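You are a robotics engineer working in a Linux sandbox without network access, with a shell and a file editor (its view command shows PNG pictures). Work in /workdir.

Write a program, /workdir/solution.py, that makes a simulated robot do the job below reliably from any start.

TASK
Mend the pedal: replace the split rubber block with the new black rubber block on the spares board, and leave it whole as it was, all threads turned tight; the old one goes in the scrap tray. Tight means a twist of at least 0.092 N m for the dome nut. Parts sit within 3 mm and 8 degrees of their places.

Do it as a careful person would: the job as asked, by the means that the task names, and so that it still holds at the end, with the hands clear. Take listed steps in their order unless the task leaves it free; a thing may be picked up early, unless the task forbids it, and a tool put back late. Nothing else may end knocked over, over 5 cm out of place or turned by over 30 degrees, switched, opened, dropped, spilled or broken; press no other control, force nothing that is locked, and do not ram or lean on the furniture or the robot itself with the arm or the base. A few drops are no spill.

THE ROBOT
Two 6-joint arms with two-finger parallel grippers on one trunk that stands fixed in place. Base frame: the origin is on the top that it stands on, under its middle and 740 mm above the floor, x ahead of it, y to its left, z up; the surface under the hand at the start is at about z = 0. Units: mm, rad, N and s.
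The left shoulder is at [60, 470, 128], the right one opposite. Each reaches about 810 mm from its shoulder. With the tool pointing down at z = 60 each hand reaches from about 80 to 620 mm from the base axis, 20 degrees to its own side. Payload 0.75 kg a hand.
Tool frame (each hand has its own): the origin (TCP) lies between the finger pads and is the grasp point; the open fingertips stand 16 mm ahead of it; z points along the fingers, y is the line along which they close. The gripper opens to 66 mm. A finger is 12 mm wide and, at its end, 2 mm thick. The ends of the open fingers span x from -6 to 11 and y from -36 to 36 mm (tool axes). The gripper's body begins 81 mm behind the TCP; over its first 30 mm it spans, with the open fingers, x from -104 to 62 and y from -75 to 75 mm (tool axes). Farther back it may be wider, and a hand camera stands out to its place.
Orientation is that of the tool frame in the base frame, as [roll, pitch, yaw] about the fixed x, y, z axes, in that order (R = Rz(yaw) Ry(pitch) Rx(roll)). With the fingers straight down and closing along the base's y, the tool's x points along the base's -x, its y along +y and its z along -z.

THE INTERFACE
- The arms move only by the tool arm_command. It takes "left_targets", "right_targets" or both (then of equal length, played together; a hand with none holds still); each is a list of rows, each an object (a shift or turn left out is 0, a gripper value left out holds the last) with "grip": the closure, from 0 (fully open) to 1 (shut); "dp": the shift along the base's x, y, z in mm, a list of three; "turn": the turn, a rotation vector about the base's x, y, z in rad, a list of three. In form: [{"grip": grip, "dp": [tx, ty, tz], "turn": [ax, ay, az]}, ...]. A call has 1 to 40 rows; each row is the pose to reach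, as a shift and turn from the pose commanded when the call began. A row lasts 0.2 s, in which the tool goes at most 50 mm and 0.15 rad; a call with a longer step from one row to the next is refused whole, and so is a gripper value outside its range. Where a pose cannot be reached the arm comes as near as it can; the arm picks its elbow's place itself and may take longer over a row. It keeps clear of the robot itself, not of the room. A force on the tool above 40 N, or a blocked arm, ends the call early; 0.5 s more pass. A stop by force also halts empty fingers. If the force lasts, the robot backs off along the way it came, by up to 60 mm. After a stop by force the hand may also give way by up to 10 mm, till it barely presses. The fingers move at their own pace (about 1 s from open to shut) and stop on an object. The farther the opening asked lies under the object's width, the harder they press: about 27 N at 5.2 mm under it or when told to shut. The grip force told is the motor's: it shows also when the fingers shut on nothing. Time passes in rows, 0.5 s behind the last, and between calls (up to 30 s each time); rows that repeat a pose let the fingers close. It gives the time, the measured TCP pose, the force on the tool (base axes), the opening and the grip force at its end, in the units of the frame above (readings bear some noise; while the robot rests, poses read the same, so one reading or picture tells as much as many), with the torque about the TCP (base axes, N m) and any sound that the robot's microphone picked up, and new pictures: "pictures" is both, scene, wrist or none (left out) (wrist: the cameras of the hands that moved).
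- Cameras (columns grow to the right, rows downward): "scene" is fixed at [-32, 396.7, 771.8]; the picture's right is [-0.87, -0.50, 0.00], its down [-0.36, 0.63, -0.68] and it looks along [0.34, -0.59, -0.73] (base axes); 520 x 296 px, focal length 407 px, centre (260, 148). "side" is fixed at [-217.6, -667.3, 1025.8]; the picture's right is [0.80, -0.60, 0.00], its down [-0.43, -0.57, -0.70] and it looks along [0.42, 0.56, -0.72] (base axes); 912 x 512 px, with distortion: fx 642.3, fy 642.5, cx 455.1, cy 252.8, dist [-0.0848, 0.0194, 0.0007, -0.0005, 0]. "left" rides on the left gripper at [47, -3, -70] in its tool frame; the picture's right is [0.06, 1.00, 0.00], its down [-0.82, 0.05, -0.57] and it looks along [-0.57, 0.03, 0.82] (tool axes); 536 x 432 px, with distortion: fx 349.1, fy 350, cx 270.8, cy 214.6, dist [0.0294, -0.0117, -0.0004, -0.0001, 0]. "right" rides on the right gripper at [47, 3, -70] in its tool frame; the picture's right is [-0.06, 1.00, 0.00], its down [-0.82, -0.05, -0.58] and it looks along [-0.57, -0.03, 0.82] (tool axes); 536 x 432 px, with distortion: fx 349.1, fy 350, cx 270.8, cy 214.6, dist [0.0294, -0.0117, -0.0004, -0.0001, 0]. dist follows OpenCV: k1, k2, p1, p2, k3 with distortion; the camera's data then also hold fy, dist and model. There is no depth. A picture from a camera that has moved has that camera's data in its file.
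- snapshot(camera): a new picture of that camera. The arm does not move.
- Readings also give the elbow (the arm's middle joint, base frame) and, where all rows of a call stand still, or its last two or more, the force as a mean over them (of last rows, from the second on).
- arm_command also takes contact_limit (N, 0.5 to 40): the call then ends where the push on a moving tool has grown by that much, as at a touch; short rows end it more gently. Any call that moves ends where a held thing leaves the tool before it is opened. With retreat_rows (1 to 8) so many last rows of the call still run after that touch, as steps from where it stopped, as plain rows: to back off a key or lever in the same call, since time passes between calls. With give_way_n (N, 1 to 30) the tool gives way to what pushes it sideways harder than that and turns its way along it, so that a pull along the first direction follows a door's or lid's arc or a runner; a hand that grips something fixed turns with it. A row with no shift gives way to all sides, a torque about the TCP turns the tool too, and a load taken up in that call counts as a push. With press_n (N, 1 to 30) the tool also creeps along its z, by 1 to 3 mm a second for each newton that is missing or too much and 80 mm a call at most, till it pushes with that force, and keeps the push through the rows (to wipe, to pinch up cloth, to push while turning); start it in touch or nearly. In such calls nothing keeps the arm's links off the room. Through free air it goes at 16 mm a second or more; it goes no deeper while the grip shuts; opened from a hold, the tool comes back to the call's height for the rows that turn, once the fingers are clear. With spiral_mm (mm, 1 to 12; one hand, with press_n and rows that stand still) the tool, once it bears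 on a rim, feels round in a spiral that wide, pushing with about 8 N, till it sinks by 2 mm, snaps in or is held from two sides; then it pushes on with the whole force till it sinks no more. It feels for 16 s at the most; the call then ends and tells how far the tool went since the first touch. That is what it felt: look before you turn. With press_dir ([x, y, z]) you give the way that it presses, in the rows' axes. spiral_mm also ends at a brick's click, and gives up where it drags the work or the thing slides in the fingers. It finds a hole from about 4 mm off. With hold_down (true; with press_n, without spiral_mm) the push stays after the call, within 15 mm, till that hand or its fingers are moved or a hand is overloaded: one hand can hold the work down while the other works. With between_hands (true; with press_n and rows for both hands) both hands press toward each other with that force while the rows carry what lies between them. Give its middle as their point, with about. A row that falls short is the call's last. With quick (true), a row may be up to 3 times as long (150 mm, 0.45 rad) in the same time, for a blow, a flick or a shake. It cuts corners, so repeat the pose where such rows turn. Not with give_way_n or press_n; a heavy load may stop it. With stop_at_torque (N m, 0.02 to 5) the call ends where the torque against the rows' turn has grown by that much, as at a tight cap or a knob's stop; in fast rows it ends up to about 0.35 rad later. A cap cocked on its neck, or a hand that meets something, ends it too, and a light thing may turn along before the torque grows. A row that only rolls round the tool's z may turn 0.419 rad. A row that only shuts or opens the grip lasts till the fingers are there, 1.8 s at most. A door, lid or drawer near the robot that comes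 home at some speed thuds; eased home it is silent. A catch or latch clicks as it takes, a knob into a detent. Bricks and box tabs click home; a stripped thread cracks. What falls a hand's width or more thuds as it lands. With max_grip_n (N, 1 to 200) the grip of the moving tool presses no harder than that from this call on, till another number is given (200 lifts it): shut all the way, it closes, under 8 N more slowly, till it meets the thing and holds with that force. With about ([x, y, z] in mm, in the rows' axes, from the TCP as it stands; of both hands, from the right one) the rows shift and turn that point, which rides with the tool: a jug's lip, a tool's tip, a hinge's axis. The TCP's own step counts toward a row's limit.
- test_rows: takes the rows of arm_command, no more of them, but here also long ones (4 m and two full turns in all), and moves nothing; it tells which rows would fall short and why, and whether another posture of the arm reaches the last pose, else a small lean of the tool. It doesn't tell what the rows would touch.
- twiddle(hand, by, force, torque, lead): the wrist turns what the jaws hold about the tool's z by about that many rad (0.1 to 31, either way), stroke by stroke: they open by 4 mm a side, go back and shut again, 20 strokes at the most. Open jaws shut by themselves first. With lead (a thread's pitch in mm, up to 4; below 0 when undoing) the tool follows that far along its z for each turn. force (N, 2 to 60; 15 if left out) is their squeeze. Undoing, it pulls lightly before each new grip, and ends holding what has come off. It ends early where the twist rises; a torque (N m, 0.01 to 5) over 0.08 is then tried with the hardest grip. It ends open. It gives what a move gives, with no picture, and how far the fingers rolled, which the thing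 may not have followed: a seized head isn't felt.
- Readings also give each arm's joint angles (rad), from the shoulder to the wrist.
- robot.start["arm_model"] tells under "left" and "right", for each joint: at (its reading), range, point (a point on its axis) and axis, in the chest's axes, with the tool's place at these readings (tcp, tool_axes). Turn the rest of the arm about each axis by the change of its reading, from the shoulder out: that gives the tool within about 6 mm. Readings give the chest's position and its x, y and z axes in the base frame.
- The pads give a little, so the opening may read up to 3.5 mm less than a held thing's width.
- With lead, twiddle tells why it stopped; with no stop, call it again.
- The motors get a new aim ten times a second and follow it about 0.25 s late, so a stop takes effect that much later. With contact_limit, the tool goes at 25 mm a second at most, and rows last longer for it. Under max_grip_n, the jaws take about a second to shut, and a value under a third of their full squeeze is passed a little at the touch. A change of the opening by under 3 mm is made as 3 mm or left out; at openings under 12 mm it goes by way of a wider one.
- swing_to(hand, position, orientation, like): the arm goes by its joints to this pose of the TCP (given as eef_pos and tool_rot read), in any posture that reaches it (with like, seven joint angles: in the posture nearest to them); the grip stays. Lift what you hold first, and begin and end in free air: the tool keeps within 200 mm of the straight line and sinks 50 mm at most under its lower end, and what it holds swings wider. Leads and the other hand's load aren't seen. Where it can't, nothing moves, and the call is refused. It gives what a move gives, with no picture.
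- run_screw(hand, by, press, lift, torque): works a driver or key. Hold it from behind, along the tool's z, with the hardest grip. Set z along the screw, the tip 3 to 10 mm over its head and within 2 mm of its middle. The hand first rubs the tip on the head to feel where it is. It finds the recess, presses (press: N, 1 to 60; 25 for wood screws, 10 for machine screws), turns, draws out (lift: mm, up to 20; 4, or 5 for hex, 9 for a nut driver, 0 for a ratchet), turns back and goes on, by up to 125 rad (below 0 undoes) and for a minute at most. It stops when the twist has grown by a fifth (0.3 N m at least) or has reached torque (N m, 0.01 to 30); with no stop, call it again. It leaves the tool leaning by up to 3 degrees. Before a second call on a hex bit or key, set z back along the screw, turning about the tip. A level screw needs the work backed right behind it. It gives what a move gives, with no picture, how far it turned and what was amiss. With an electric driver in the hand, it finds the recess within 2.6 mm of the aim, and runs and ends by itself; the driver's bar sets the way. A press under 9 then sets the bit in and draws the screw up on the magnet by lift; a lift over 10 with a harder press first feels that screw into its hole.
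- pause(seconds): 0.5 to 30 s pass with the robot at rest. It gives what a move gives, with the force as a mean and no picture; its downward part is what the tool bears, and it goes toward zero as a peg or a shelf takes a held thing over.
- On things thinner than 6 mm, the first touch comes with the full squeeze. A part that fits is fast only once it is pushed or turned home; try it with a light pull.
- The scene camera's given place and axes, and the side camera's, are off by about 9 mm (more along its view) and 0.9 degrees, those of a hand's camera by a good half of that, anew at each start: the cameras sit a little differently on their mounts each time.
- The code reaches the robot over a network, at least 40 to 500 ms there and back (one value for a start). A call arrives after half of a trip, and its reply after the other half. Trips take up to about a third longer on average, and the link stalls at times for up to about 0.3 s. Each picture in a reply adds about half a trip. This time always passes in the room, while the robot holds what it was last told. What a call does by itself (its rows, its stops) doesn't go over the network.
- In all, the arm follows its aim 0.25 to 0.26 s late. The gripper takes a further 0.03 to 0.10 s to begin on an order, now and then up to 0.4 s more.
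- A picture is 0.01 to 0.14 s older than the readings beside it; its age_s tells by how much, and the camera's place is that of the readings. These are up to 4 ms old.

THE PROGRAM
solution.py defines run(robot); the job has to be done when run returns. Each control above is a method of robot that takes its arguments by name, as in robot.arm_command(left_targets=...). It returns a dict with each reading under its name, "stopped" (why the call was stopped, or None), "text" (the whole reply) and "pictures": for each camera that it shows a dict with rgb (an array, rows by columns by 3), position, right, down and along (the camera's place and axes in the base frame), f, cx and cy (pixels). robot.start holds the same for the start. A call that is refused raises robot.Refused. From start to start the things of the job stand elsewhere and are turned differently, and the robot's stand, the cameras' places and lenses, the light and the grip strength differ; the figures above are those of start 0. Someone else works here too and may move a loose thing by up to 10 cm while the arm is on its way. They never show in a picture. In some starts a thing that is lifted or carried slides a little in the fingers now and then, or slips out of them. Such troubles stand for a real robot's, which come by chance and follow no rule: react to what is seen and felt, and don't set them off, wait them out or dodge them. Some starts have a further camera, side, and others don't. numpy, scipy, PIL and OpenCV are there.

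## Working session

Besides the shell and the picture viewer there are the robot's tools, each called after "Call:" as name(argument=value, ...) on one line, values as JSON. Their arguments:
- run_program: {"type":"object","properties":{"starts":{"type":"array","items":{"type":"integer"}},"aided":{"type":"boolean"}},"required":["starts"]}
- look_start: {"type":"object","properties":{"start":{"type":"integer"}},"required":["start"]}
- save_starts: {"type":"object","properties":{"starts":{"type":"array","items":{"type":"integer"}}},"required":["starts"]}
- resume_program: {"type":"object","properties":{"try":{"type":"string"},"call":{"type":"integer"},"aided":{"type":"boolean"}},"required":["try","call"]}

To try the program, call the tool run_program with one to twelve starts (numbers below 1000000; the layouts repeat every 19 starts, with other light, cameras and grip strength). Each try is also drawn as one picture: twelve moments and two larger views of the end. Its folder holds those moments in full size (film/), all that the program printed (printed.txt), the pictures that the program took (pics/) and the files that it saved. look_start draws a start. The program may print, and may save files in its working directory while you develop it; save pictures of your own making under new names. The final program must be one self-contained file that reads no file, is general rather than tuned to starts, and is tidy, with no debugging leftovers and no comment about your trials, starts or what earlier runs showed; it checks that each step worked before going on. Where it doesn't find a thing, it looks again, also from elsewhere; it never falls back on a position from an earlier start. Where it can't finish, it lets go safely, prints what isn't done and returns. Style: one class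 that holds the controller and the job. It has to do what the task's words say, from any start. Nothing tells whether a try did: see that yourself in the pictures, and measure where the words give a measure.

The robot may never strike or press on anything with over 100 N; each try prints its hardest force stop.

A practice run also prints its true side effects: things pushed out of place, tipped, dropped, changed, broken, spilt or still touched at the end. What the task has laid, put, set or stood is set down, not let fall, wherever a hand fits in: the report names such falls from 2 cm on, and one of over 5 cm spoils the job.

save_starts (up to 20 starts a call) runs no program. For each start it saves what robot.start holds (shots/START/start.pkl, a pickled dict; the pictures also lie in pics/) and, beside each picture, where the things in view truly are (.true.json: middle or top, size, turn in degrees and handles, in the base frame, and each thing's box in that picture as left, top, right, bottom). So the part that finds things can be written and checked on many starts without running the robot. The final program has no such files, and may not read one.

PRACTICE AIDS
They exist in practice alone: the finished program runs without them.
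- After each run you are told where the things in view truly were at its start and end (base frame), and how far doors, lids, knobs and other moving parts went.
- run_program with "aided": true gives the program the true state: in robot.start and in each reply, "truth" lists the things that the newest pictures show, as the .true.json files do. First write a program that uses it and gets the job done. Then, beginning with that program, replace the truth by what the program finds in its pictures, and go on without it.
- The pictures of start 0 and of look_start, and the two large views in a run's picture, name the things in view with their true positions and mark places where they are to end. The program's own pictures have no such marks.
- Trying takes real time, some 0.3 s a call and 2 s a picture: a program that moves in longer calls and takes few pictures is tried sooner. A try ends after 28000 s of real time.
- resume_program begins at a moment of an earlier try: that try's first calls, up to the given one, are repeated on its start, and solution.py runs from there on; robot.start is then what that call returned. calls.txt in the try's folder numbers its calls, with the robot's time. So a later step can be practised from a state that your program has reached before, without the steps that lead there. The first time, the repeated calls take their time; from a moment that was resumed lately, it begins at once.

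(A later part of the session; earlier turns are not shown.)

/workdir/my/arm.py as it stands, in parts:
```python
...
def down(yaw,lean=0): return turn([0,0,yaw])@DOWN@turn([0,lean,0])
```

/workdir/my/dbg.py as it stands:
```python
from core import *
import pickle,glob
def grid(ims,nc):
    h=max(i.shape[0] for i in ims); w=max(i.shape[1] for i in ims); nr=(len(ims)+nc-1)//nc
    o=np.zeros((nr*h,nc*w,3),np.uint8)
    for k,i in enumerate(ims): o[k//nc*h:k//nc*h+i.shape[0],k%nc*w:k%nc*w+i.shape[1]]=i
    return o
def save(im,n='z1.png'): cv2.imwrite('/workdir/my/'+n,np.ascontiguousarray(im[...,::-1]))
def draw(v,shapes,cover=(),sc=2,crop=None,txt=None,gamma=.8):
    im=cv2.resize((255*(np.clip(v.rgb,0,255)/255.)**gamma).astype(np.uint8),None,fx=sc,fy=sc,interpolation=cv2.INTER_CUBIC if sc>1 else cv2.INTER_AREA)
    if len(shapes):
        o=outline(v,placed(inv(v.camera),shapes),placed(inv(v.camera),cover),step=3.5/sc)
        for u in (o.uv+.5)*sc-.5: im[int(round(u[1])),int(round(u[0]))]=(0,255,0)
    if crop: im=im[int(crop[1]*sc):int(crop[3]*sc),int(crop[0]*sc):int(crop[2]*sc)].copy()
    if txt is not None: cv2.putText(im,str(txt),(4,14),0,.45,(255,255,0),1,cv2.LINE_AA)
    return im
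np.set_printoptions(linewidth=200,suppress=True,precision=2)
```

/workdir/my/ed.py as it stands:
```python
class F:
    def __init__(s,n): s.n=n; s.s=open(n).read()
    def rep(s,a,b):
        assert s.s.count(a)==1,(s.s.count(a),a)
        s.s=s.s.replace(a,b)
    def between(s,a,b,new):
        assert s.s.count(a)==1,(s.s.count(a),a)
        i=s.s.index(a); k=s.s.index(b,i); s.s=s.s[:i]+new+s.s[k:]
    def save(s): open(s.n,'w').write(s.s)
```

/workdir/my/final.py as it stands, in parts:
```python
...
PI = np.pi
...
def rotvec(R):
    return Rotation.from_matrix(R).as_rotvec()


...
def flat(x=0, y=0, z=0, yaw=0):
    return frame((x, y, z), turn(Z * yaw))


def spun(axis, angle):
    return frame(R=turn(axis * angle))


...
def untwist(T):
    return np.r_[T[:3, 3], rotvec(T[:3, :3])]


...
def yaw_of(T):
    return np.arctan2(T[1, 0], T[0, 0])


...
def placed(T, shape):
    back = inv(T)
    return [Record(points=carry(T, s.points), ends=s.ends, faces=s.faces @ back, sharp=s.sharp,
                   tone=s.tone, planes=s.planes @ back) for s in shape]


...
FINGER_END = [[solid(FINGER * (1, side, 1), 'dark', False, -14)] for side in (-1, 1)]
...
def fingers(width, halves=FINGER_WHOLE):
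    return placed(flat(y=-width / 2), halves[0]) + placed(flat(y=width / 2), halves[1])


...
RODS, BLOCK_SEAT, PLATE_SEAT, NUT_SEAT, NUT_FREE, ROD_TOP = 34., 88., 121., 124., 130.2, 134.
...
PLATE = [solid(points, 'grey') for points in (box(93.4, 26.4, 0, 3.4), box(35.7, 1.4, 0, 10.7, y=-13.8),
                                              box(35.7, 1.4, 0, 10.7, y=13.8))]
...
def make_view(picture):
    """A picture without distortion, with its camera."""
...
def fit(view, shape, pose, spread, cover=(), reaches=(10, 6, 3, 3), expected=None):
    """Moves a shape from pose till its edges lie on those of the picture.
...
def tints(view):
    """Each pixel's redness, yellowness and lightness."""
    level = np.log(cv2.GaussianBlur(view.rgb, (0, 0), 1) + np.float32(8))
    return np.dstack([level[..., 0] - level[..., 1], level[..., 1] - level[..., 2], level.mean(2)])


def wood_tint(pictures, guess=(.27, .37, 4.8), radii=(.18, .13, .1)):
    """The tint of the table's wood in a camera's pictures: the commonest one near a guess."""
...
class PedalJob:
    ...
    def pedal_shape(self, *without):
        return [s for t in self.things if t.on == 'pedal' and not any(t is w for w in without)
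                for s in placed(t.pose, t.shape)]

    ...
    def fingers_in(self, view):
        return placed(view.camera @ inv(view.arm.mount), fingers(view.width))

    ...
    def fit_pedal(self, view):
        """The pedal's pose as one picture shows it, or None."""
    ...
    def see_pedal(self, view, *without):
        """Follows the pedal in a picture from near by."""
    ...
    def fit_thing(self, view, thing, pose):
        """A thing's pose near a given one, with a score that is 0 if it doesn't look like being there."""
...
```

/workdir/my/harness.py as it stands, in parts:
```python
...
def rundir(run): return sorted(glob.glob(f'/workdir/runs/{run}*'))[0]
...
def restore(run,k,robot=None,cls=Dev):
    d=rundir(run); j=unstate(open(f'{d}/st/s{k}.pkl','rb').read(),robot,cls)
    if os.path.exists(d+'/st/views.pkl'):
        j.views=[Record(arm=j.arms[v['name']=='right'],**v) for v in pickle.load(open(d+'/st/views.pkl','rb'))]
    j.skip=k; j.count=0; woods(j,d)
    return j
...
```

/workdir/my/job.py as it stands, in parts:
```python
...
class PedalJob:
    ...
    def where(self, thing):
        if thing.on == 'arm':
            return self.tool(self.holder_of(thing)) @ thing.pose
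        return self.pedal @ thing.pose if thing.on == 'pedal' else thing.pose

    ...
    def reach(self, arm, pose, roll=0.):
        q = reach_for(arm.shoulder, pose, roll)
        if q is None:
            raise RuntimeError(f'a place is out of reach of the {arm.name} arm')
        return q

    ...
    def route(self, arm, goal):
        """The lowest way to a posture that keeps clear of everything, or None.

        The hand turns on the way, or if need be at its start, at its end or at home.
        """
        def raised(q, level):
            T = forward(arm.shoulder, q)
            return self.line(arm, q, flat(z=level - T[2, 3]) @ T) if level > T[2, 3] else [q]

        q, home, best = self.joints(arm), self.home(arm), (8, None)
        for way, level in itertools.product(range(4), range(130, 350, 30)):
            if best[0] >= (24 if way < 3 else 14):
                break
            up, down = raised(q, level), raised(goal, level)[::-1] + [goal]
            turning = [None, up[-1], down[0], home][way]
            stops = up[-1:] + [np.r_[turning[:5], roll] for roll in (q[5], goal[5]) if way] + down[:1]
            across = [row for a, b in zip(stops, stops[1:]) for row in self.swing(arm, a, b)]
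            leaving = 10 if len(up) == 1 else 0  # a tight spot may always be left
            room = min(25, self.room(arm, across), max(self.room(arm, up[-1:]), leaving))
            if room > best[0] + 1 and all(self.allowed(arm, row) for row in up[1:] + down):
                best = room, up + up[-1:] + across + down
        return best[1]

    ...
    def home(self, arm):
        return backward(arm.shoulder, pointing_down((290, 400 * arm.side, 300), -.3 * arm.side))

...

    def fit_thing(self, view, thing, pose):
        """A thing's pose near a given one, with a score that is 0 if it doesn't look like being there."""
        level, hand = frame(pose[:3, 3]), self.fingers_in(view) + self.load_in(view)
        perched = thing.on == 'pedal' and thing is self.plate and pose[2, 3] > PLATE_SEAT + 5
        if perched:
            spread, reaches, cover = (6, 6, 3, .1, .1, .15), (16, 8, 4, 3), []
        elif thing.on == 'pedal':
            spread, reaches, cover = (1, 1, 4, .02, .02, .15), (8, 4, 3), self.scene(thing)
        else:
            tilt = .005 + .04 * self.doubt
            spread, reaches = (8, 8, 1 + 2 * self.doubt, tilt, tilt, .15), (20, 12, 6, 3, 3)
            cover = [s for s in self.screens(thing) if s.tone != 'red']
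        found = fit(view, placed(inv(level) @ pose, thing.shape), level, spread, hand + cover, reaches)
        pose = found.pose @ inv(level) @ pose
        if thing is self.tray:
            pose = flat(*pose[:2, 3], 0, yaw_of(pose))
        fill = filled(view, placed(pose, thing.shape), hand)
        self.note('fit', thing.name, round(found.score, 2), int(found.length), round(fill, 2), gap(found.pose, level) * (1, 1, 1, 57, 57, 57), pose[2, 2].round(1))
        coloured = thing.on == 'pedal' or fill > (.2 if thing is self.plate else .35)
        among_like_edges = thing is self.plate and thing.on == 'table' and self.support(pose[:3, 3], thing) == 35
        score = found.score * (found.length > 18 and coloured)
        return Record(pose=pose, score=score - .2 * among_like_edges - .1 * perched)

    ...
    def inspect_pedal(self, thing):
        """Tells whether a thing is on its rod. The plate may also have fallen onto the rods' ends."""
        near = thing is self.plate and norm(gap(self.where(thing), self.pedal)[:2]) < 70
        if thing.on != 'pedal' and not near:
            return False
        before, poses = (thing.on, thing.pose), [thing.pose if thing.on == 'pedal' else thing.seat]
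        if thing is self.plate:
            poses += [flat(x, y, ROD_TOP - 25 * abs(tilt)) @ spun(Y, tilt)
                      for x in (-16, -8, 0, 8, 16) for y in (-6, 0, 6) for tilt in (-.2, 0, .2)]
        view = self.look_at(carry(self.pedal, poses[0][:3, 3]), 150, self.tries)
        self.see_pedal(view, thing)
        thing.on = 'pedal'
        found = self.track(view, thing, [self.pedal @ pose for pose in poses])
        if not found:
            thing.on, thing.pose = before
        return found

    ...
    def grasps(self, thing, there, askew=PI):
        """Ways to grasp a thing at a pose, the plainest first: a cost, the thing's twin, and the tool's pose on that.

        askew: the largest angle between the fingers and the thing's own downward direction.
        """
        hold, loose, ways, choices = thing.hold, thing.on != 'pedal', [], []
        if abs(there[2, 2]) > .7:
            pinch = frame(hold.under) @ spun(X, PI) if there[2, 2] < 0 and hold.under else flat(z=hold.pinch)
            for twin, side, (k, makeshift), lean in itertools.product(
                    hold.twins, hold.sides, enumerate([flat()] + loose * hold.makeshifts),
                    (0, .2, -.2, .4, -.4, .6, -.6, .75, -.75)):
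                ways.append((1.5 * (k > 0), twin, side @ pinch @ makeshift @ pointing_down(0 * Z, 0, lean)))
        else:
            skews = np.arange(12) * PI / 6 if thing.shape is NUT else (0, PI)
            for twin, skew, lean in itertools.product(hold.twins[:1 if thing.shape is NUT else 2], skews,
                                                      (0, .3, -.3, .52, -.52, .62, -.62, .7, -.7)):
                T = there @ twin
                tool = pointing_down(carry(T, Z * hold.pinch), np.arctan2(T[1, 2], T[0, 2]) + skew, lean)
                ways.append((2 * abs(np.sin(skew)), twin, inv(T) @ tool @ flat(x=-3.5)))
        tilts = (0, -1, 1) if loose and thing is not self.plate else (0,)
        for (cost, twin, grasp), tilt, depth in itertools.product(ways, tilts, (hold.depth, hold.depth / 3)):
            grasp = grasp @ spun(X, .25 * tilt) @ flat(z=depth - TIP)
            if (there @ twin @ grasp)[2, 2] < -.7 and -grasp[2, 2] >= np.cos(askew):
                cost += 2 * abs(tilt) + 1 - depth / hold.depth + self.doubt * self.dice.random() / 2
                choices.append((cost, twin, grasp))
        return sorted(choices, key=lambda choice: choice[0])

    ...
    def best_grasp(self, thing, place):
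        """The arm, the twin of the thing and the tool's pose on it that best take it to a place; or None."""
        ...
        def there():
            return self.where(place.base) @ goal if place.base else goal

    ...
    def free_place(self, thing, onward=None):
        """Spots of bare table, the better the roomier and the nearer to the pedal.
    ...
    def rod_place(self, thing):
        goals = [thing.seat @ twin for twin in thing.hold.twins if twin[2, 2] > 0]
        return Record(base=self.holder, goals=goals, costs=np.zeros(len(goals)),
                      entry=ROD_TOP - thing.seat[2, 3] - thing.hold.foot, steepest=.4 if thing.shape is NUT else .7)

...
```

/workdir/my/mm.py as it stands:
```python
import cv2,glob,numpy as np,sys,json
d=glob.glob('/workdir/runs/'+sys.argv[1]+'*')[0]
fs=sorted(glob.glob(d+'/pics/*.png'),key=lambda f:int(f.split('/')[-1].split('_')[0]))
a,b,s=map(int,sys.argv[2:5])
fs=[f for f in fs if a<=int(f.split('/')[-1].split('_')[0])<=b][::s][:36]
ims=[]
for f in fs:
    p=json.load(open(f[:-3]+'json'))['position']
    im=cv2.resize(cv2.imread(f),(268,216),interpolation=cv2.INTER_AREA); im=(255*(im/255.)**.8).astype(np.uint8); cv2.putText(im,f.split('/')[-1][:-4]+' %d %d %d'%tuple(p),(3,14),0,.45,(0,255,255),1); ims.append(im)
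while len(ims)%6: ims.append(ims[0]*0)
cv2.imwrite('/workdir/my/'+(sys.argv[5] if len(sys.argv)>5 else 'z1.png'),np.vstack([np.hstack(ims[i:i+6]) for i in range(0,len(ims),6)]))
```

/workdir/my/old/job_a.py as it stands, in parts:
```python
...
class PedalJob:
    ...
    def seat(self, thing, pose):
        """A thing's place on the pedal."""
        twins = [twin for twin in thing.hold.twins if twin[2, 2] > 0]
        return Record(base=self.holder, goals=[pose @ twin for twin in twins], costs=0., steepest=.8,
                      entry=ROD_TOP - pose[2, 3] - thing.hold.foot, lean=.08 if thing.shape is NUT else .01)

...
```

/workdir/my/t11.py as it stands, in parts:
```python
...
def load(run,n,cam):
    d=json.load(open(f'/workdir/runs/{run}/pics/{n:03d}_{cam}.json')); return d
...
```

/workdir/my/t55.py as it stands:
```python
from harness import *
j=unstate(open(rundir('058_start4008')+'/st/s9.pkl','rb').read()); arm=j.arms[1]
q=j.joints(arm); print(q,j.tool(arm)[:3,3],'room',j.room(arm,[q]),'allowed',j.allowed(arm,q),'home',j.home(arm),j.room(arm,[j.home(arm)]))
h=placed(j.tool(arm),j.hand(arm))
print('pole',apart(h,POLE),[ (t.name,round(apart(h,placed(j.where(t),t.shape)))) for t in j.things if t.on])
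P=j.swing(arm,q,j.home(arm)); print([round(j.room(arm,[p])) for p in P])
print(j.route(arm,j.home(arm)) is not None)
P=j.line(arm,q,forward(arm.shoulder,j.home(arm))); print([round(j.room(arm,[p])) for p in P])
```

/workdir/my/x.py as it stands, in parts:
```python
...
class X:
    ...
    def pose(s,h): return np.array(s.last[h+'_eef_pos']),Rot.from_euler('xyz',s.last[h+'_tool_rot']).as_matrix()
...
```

View /workdir/my/z1.png

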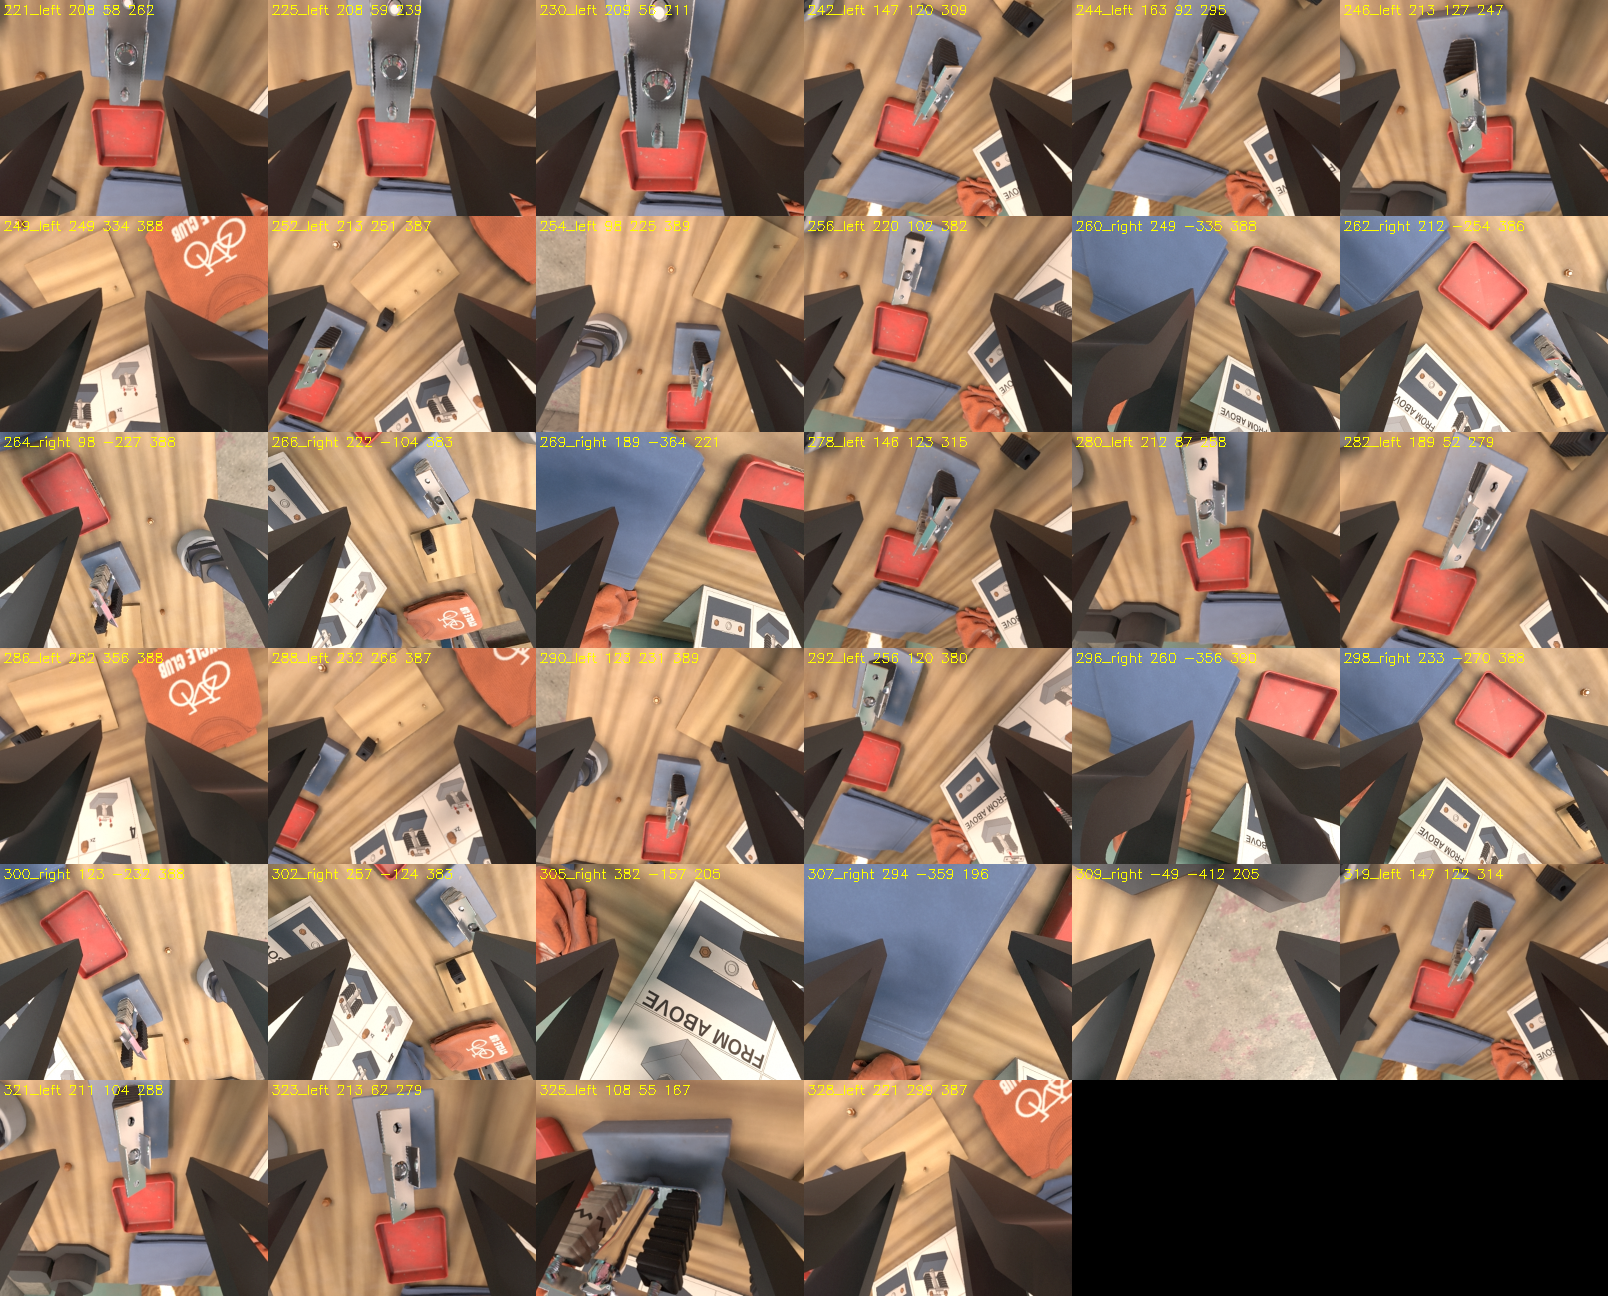

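View /workdir/my/z2.png

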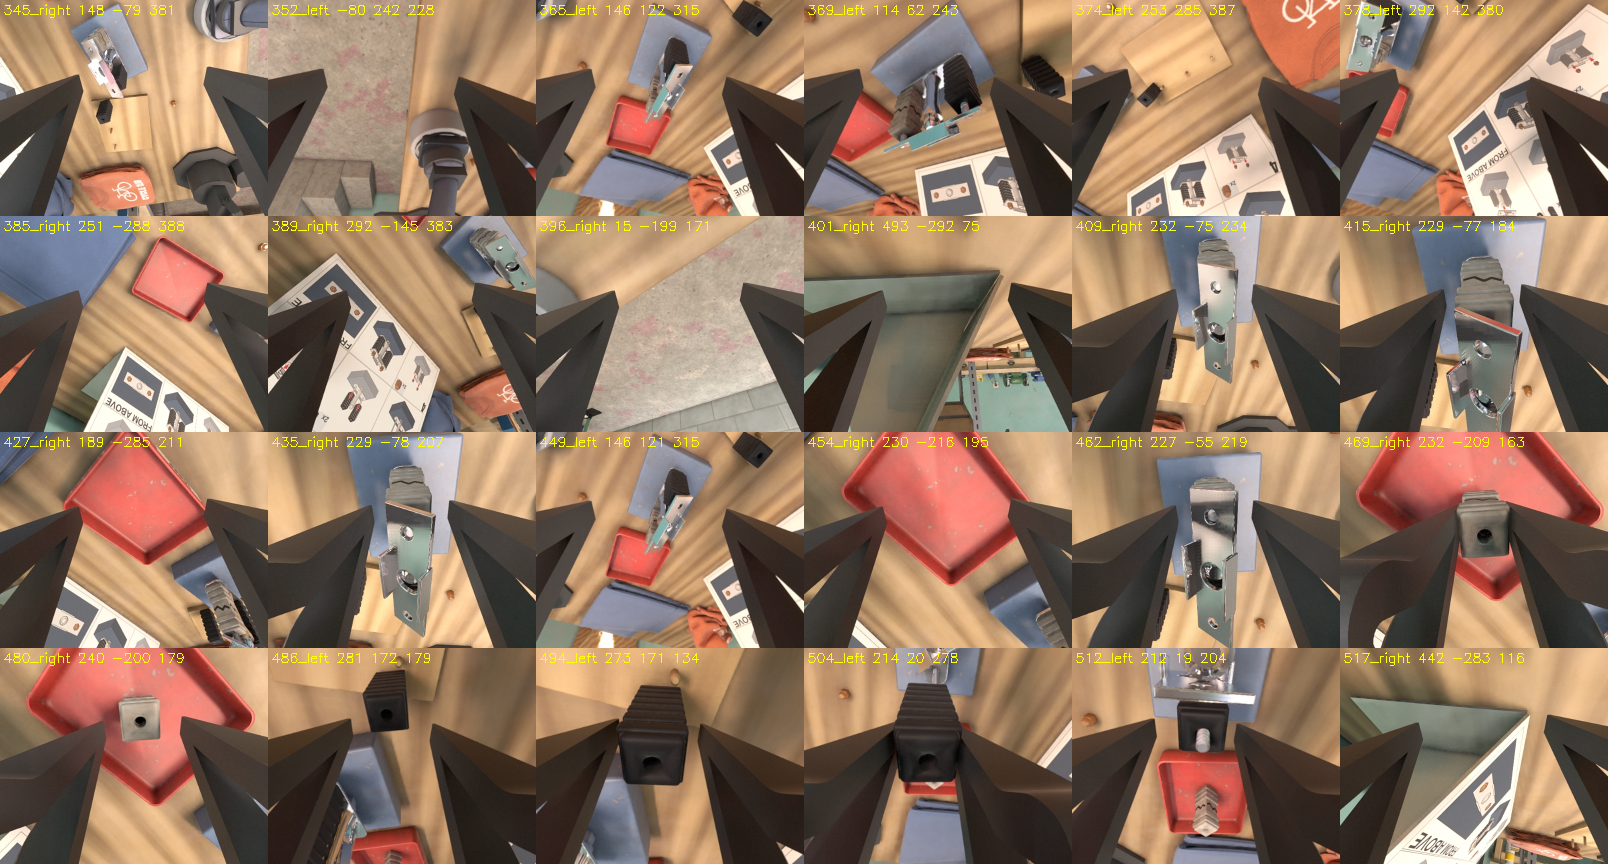

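```bash
cd /workdir/my; python mm.py 067_start7016 595 690 1; sed -n 548,565p ../runs/067_start7016/calls.txt | tr '\n' ';'; cat ../runs/067_start7016/pics/609_right.json; python mm.py 067_start7016 148 184 1 z2.png
```

```text
548 1033.5 s arm_command;549 1034.5 s arm_command;550 1034.6 s snapshot;551 1035.7 s arm_command;552 1035.8 s snapshot;553 1037.2 s arm_command;554 1038.0 s arm_command;555 1038.8 s arm_command;556 1038.9 s snapshot;557 1040.3 s arm_command;558 1042.0 s arm_command;559 1055.9 s arm_command;560 1060.1 s arm_command;561 1061.2 s pause;562 1062.0 s arm_command;563 1062.8 s swing_to;564 1064.0 s arm_command;565 1064.8 s swing_to;{"position": [126.8, -5.1, 48.7], "right": [-0.6239, 0.7782, 0.0703], "down": [0.3189, 0.1715, 0.9322], "along": [0.7134, 0.6041, -0.3552], "f": 349.1, "cx": 270.8, "cy": 214.6, "fy": 350.0, "dist": [0.0294, -0.0117, -0.0004, -0.0001, 0], "model": "radial", "age_s": 0.043}
```

View /workdir/my/z1.png

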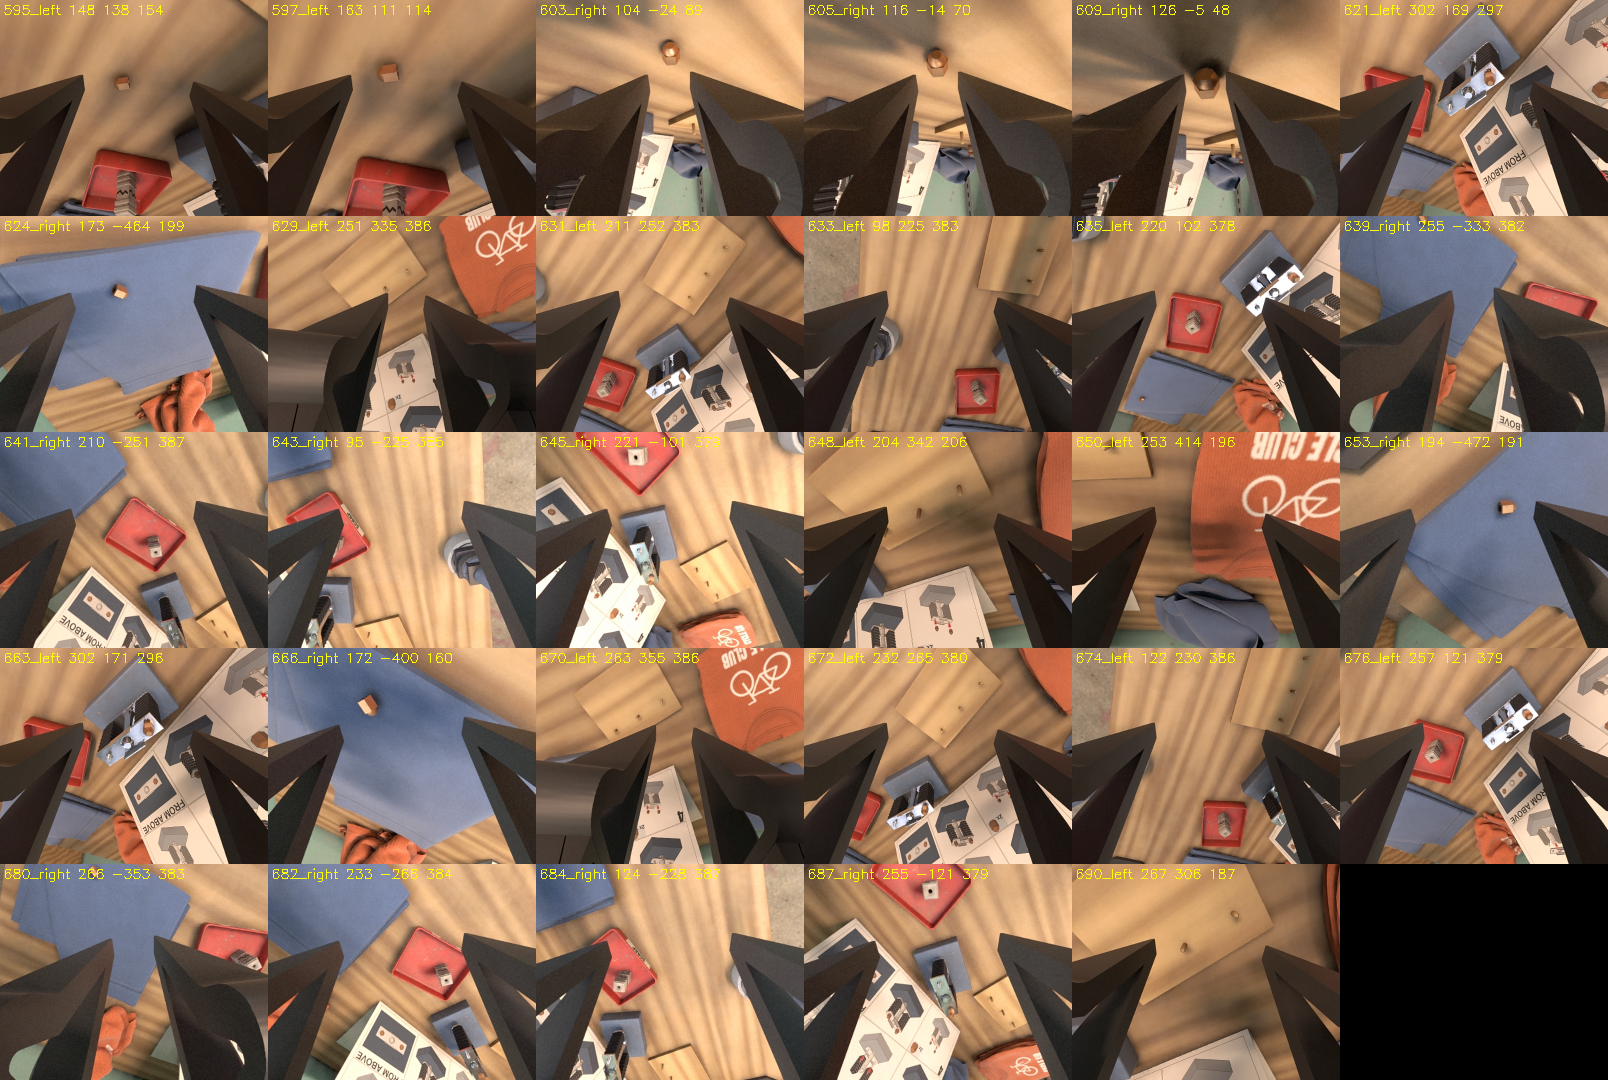

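```bash
cd /workdir/my; cat > off.py <<'E'
import os
os.environ['OMP_NUM_THREADS']='1';os.environ['OPENBLAS_NUM_THREADS']='1'
from harness import *
import json
def pic(d,n):
    f=glob.glob(f'{d}/pics/{n:03d}_[lr]*.png')
    out={}
    for g in f:
        p=json.load(open(g[:-3]+'json')); p['rgb']=cv2.imread(g)[...,::-1].copy(); out[g.split('_')[-1][:-4]]=p
    return out
def offline(run,like):
    """job with the run's cameras, roughly calibrated"""
    d=rundir(run); j=restore(*like); j.note=lambda *a:None; j.tries=1; j.d=d
    ns=sorted(int(f.split('/')[-1].split('_')[0]) for f in glob.glob(d+'/pics/*.png'))
    ns=[n for n in ns if n>0][:8]
    for a in j.arms:
        a.mount=a.stated_mount; a.finger_fits=[]; a.offsets=np.zeros(6)
        vs=[make_view(p[a.name]) for n in ns for p in [pic(d,n)] if a.name in p]
        a.wood=wood_tint([tints(v) for v in vs])
        v=vs[1]; best=max((fit(v,fingers(66,FINGER_END),v.camera@inv(a.stated_mount)@flat(x,y,z),(5,5,7,.01,.01,.01),reaches=(24,12,6,3,3),expected=v.camera@inv(a.stated_mount)) for x in(-5,5) for y in (-5,5) for z in(-7,7)),key=lambda f:f.score)
        a.mount=inv(best.pose)@v.camera
    return j
def oview(j,n,width=66):
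    (name,p),=pic(j.d,n).items(); v=make_view(p); v.arm=j.arms[name=='right']; v.width=width
    v.camera=v.camera@inv(v.arm.stated_mount)@v.arm.mount
    return v
E
cat > t65.py <<'E'
from off import *
j=offline('067_start7017',('064_start6010',5)); print(j.pedal[:3,3],yaw_of(j.pedal))
P0=j.pedal.copy(); t=j.plate; ims=[]
for n in (244,280,321,367,409):
    v=oview(j,n,41 if n==409 else 66); j.pedal=P0
    t.on='table'; t.pose=flat(0,0,-500); f=j.fit_pedal(v); 
    if f is None: print('no pedal'); f=Record(pose=P0)
    j.pedal=f.pose; j.see_pedal(v,t); t.on='pedal'; t.pose=t.seat
    t0=time.time()
    poses=[flat(x,y,ROD_TOP-25*abs(tilt)-3*abs(roll))@spun(Y,tilt)@spun(X,roll) for x in(-8,0,8) for y in(-6,0,6) for tilt in (-.2,0,.2) for roll in(-.6,-.3,0,.3,.6)]
    fs=[(j.fit_thing(v,t,j.pedal@p),p) for p in [t.seat]+poses]
    s0=fs[0][0].score; fs.sort(key=lambda f:-f[0].score)
    print(n,'seat',round(s0,2),round(time.time()-t0,1))
    for f,p in fs[:4]:
        print('  ',round(f.score,2),untwist(inv(j.pedal)@f.pose),'from',untwist(p))
    ims.append(draw(v,placed(fs[0][0].pose,PLATE),sc=1.5,crop=(130,0,410,330),txt=n))
save(grid(ims,3))
E
time python t65.py
```

```text
[218.9    8.86  -0.68] -1.4075700077790525
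244 seat 0.28 3.5
   0.56 [  0.47   4.4  131.32  -0.74   0.04  -0.01] from [ -8.    6.  132.2  -0.6   0.    0. ]
   0.56 [  0.54   4.43 131.16  -0.74   0.04  -0.01] from [  0.    6.  132.2  -0.6   0.    0. ]
   0.56 [  0.6    4.46 131.04  -0.74   0.04  -0.01] from [  8.    6.  132.2  -0.6   0.    0. ]
   0.56 [  0.8    4.6  130.4   -0.73   0.04  -0.01] from [  0.     6.   127.2   -0.6    0.19   0.06]
no pedalTraceback (most recent call last):
  File "/workdir/my/t65.py", line 8, in <module>
    j.pedal=f.pose; j.see_pedal(v,t); t.on='pedal'; t.pose=t.seat
                    ~~~~~~~~~~~^^^^^
  File "/workdir/my/job.py", line 438, in see_pedal
    raise RuntimeError('the pedal is not where it was')
RuntimeError: the pedal is not where it was

real	0m4.871s
user	0m4.365s
sys	0m0.545s
```

View /workdir/my/z1.png

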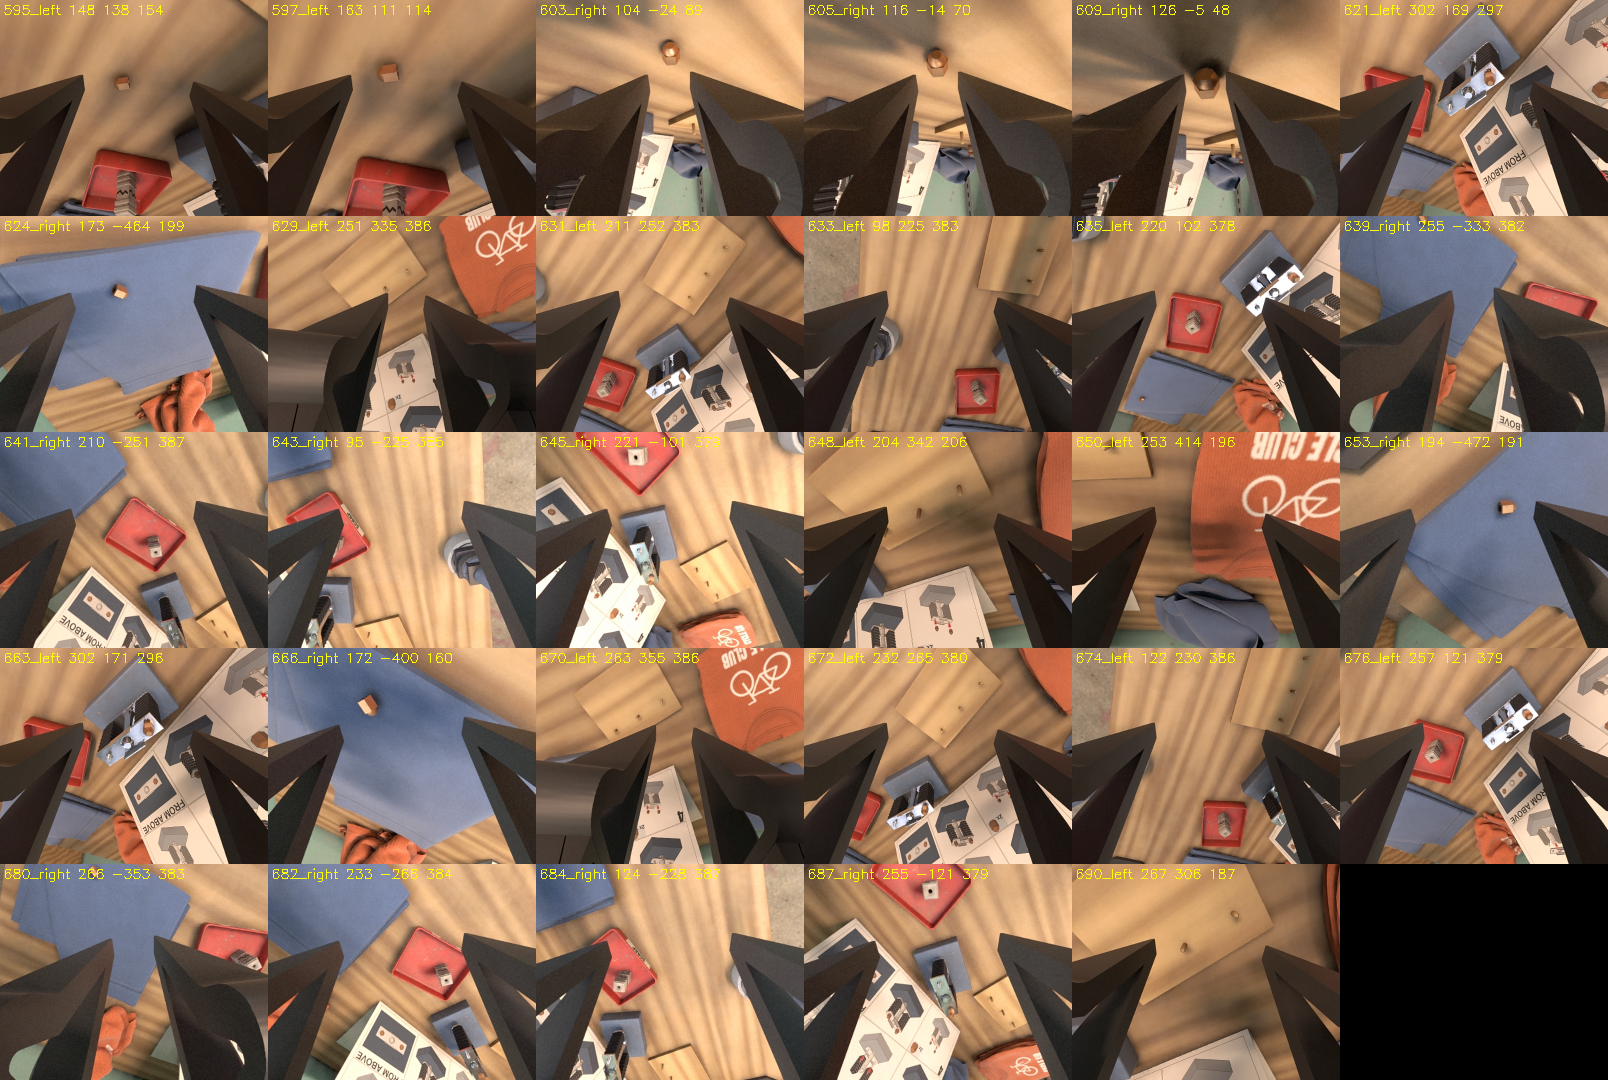

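```bash
cd /workdir/my; cat > t65.py <<'E'
from off import *
j=offline('067_start7017',('064_start6010',5))
P0=j.pedal.copy(); t=j.plate; ims=[]
for n in (244,246,280,321,367,409):
    v=oview(j,n,41 if n==409 else 66)
    t.on='table'; t.pose=flat(0,0,-500)
    sh=j.pedal_shape(); cov=j.fingers_in(v)
    f=max((fit(v,sh,P0@flat(x,y,z),(20,20,20,.06,.06,.1),cov,(20,12,6,3,3)) for x in(-10,0,10) for y in(-10,0,10) for z in(-8,8)),key=lambda f:f.score)
    j.pedal=f.pose; t.on='pedal'; t.pose=t.seat
    t0=time.time()
    poses=[flat(x,y+8*np.sin(-roll),ROD_TOP-25*abs(tilt)-3*abs(roll))@spun(Y,tilt)@spun(X,roll) for x in(-8,0,8) for y in(-6,0,6) for tilt in (-.2,0,.2) for roll in(-.7,-.35,0,.35,.7)]
    fs=[(j.fit_thing(v,t,j.pedal@p),p) for p in [t.seat]+poses]
    s0=fs[0][0].score; fs.sort(key=lambda f:-f[0].score)
    print(n,'pedal',round(f.score,2),'seat',round(s0,2),round(time.time()-t0,1))
    for f,p in fs[:2]+fs[6:7]:
        print('  ',round(f.score,2),untwist(inv(j.pedal)@f.pose),'from',untwist(p))
    ims.append(draw(v,placed(fs[0][0].pose,PLATE),sc=1.5,crop=(130,0,410,330),txt=n))
save(grid(ims,3))
E
time python t65.py
```

```text
244 pedal 0.46 seat 0.34 3.5
   0.56 [ -1.21   0.83 131.61  -0.7    0.03  -0.01] from [ -8.    -0.85 131.9   -0.7    0.     0.  ]
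   0.56 [ -1.17   0.86 131.5   -0.7    0.03  -0.01] from [ -8.     5.15 131.9   -0.7    0.     0.  ]
   0.56 [ -1.05   0.97 131.16  -0.7    0.03  -0.02] from [  0.     2.74 132.95  -0.35   0.     0.  ]
246 pedal 0.5 seat 0.38 3.1
   0.55 [ -0.94   0.63 130.62  -0.69   0.02  -0.02] from [ -8.     5.15 131.9   -0.7    0.     0.  ]
   0.55 [ -0.84   0.61 130.5   -0.69   0.02  -0.02] from [  0.     5.15 131.9   -0.7    0.     0.  ]
   0.49 [ -0.78   0.56 130.36  -0.67   0.01  -0.03] from [  0.     2.74 132.95  -0.35   0.     0.  ]
280 pedal 0.43 seat 0.27 3.2
   0.52 [ -1.88   0.77 130.74  -0.7    0.02  -0.03] from [  0.     2.74 132.95  -0.35   0.     0.  ]
   0.52 [ -1.9    0.77 130.81  -0.7    0.02  -0.03] from [  0.    -0.85 131.9   -0.7    0.     0.  ]
   0.52 [ -1.87   0.77 130.69  -0.7    0.02  -0.03] from [  0.     5.15 126.9   -0.7    0.19   0.07]
321 pedal 0.47 seat 0.26 3.1
   0.52 [ -1.77   0.88 130.26  -0.69   0.02  -0.03] from [  0.     5.15 131.9   -0.7    0.     0.  ]
   0.52 [ -1.77   0.88 130.26  -0.69   0.02  -0.03] from [  0.    -0.85 131.9   -0.7    0.     0.  ]
   0.52 [ -1.3    0.86 129.19  -0.69   0.    -0.03] from [  0.    -0.85 126.9   -0.7   -0.19  -0.07]
367 pedal 0.49 seat 0.34 3.3
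   0.45 [ -0.76  -0.48 129.86  -0.66   0.01  -0.03] from [ -8.     2.74 127.95  -0.35  -0.2   -0.03]
   0.45 [ -0.75  -0.46 129.84  -0.66   0.01  -0.03] from [  0.     2.74 127.95  -0.35  -0.2   -0.03]
   0.44 [ -0.75  -0.43 129.96  -0.67   0.01  -0.03] from [ -8.    -0.85 126.9   -0.7   -0.19  -0.07]
409 pedal 0.42 seat 0.27 3.3
   0.5 [ -0.38   0.84 131.3   -0.71   0.03  -0.03] from [  0.    -0.85 131.9   -0.7    0.     0.  ]
   0.5 [ -0.38   0.84 131.3   -0.71   0.03  -0.03] from [  0.     5.15 131.9   -0.7    0.     0.  ]
   0.48 [ -0.91   0.78 130.24  -0.68   0.04  -0.02] from [  0.     5.15 126.9   -0.7    0.19   0.07]
real	0m23.095s
user	0m22.942s
sys	0m0.572s
```

View /workdir/my/z1.png

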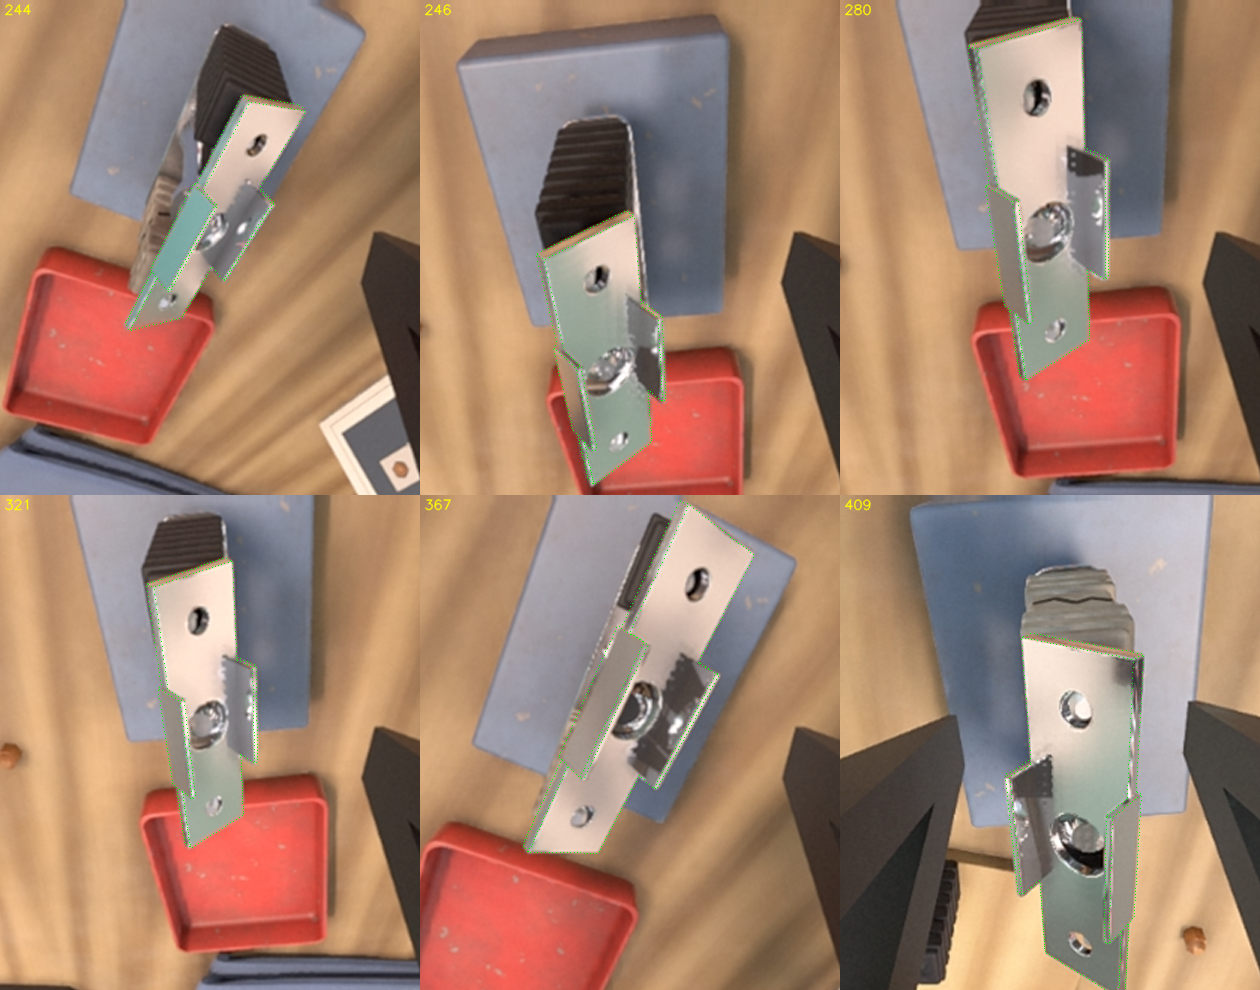

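```bash
cd /workdir/my; cp job.py old/job_067.py; cat > /tmp/e.py <<'E'
from ed import F
f=F('job.py')
f.rep("""        perched = thing.on == 'pedal' and thing is self.plate and pose[2, 3] > PLATE_SEAT + 5
""","""        perched = self.perched(thing, pose)
""")
f.rep("""    def fit_thing(self, view, thing, pose):
""","""    def perched(self, thing, pose):
        \"\"\"Whether this is the plate, lying on the rods' ends instead of down on its seat.\"\"\"
        return thing.on == 'pedal' and thing is self.plate and pose[2, 3] > PLATE_SEAT + 5

    def fit_thing(self, view, thing, pose):
""")
f.rep("""                      for x in (-16, -8, 0, 8, 16) for y in (-6, 0, 6) for tilt in (-.2, 0, .2)]
""","""                      for x in (-16, -8, 0, 8, 16) for y in (-6, 0, 6) for tilt in (-.2, 0, .2)]
            poses += [flat(x, -4 * roll, ROD_TOP - 2) @ spun(X, roll)
                      for x in (-7, 0, 7) for roll in (-.9, -.7, -.5, -.3, .3, .5, .7, .9)]
""")
f.rep("""        if abs(there[2, 2]) > .7:
""","""        if abs(there[2, 2]) > .7 or thing is self.plate:
""")
f.rep("""        tilts = (0, -1, 1) if loose and thing is not self.plate else (0,)
""","""        tilts = (0, -1, 1) if loose and thing is not self.plate or self.perched(thing, there) else (0,)
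""")
f.rep("""        The hand turns on the way, or if need be at its start, at its end or at home.
""","""        The hand turns on the way, or if need be at its start, its end or its middle, or farther toward home.
""")
f.rep("itertools.product(range(4), range(130, 350, 30))","itertools.product(range(6), range(130, 350, 30))")
f.rep("""            turning = [None, up[-1], down[0], home][way]
""","""            middle = (up[-1] + down[0]) / 2
            turning = [None, up[-1], down[0], middle, (2 * middle + home) / 3, home][way]
""")
f.save()
E
PYTHONPATH=. python /tmp/e.py; cat > t66.py <<'E'
from off import *
from multiprocessing import Pool
def one(run):
    out=[]
    for roll in (-.95,-.7,.7,.95):
        j=restore(run,5); j.note=lambda *a:None; j.tries=1; t=j.plate
        t.pose=flat(0,0,131)@spun(X,roll)
        c=j.best_grasp(t,j.free_place(t,j.rod_place(t))); d=j.best_grasp(t,j.rod_place(t))
        if c:
            tool=j.where(t)@c[1]@c[2]
            r=j.route(c[0],j.reach(c[0],tool@flat(z=-50)))
        out.append((c and c[0].name[0]+str(rotvec((c[2]@spun(Y,PI))[:3,:3]))+('' if r else ' NOROUTE'),bool(d)))
    return run,out
if __name__=='__main__':
    runs=[f.split('/')[-3] for f in sorted(glob.glob('/workdir/runs/064*/st/s5.pkl'))]+['054_start201']
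    with Pool(2) as p:
        for r in p.imap(one,runs): print(*r,flush=True)
E
time python t66.py; grep -n "def \|^for\|^if" t55.py t56.py | head -20; cat t56.py
```

```text
064_start6001 [(None, True), ('l[-0.31  0.    3.13]', True), ('l[-0.62  0.    3.08]', True), (None, True)]
064_start6002 [(None, True), ('l[-0.62  0.    3.08]', True), ('r[0.  0.2 0. ]', True), (None, True)]
064_start6003 [(None, False), ('l[ 0.9   0.37 -2.91]', True), ('l[0.  0.2 0. ]', True), (None, True)]
064_start6004 [(None, True), ('l[-0.31  0.    3.13]', True), ('r[0.  0.2 0. ]', True), (None, True)]
064_start6005 [(None, True), ('l[0.  0.2 0. ]', True), ('l[0.  0.2 0. ]', True), (None, True)]
064_start6006 [(None, True), ('r[0.  0.2 0. ]', True), ('l[-0.31  0.    3.13]', True), (None, True)]
064_start6007 [(None, True), ('l[-0.62  0.    3.08]', True), ('r[-0.31  0.    3.13]', True), (None, True)]
064_start6008 [(None, True), ('l[-0.31  0.    3.13]', True), ('r[-0.31  0.    3.13]', True), (None, True)]
064_start6009 [(None, False), ('l[ 0.9   0.37 -2.91]', True), ('l[-0.31  0.    3.13]', True), (None, True)]
064_start6010 [(None, True), ('l[-0.31  0.    3.13]', True), ('l[0.  0.2 0. ] NOROUTE', True), (None, True)]
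064_start6011 [(None, True), ('l[0.  0.2 0. ]', True), ('l[-0.62  0.    3.08]', True), (None, True)]
064_start6012 [(None, False), ('l[ 0.9   0.37 -2.91]', True), ('l[0.  0.2 0. ]', True), (None, True)]
054_start201 [(None, True), ('l[0.  0.2 0. ]', True), ('l[-0.62  0.    3.08]', True), (None, True)]
t56.py:3:for run in sys.argv[1:]:
from harness import *
import sys
for run in sys.argv[1:]:
    print(run)
    for n in sorted(int(f.split('/v')[-1][:-4]) for f in glob.glob(rundir(run)+'/st/v[0-9]*.pkl')):
        j,v=view(run,n); a=v.arm; q,T=j.motors(a); g=gap(forward(a.shoulder,a.aim),T)
        print(n,T[:3,3].round(),'q3 %.2f q6 %.2f'%(q[2],q[5]),g[:3].round(1),(g[3:]*1e3).round(),'play',a.play[1:3].round(1),'model',gap(forward(a.shoulder,q),T)[:3].round(1))
real	0m32.889s
user	1m1.557s
sys	0m0.463s
```

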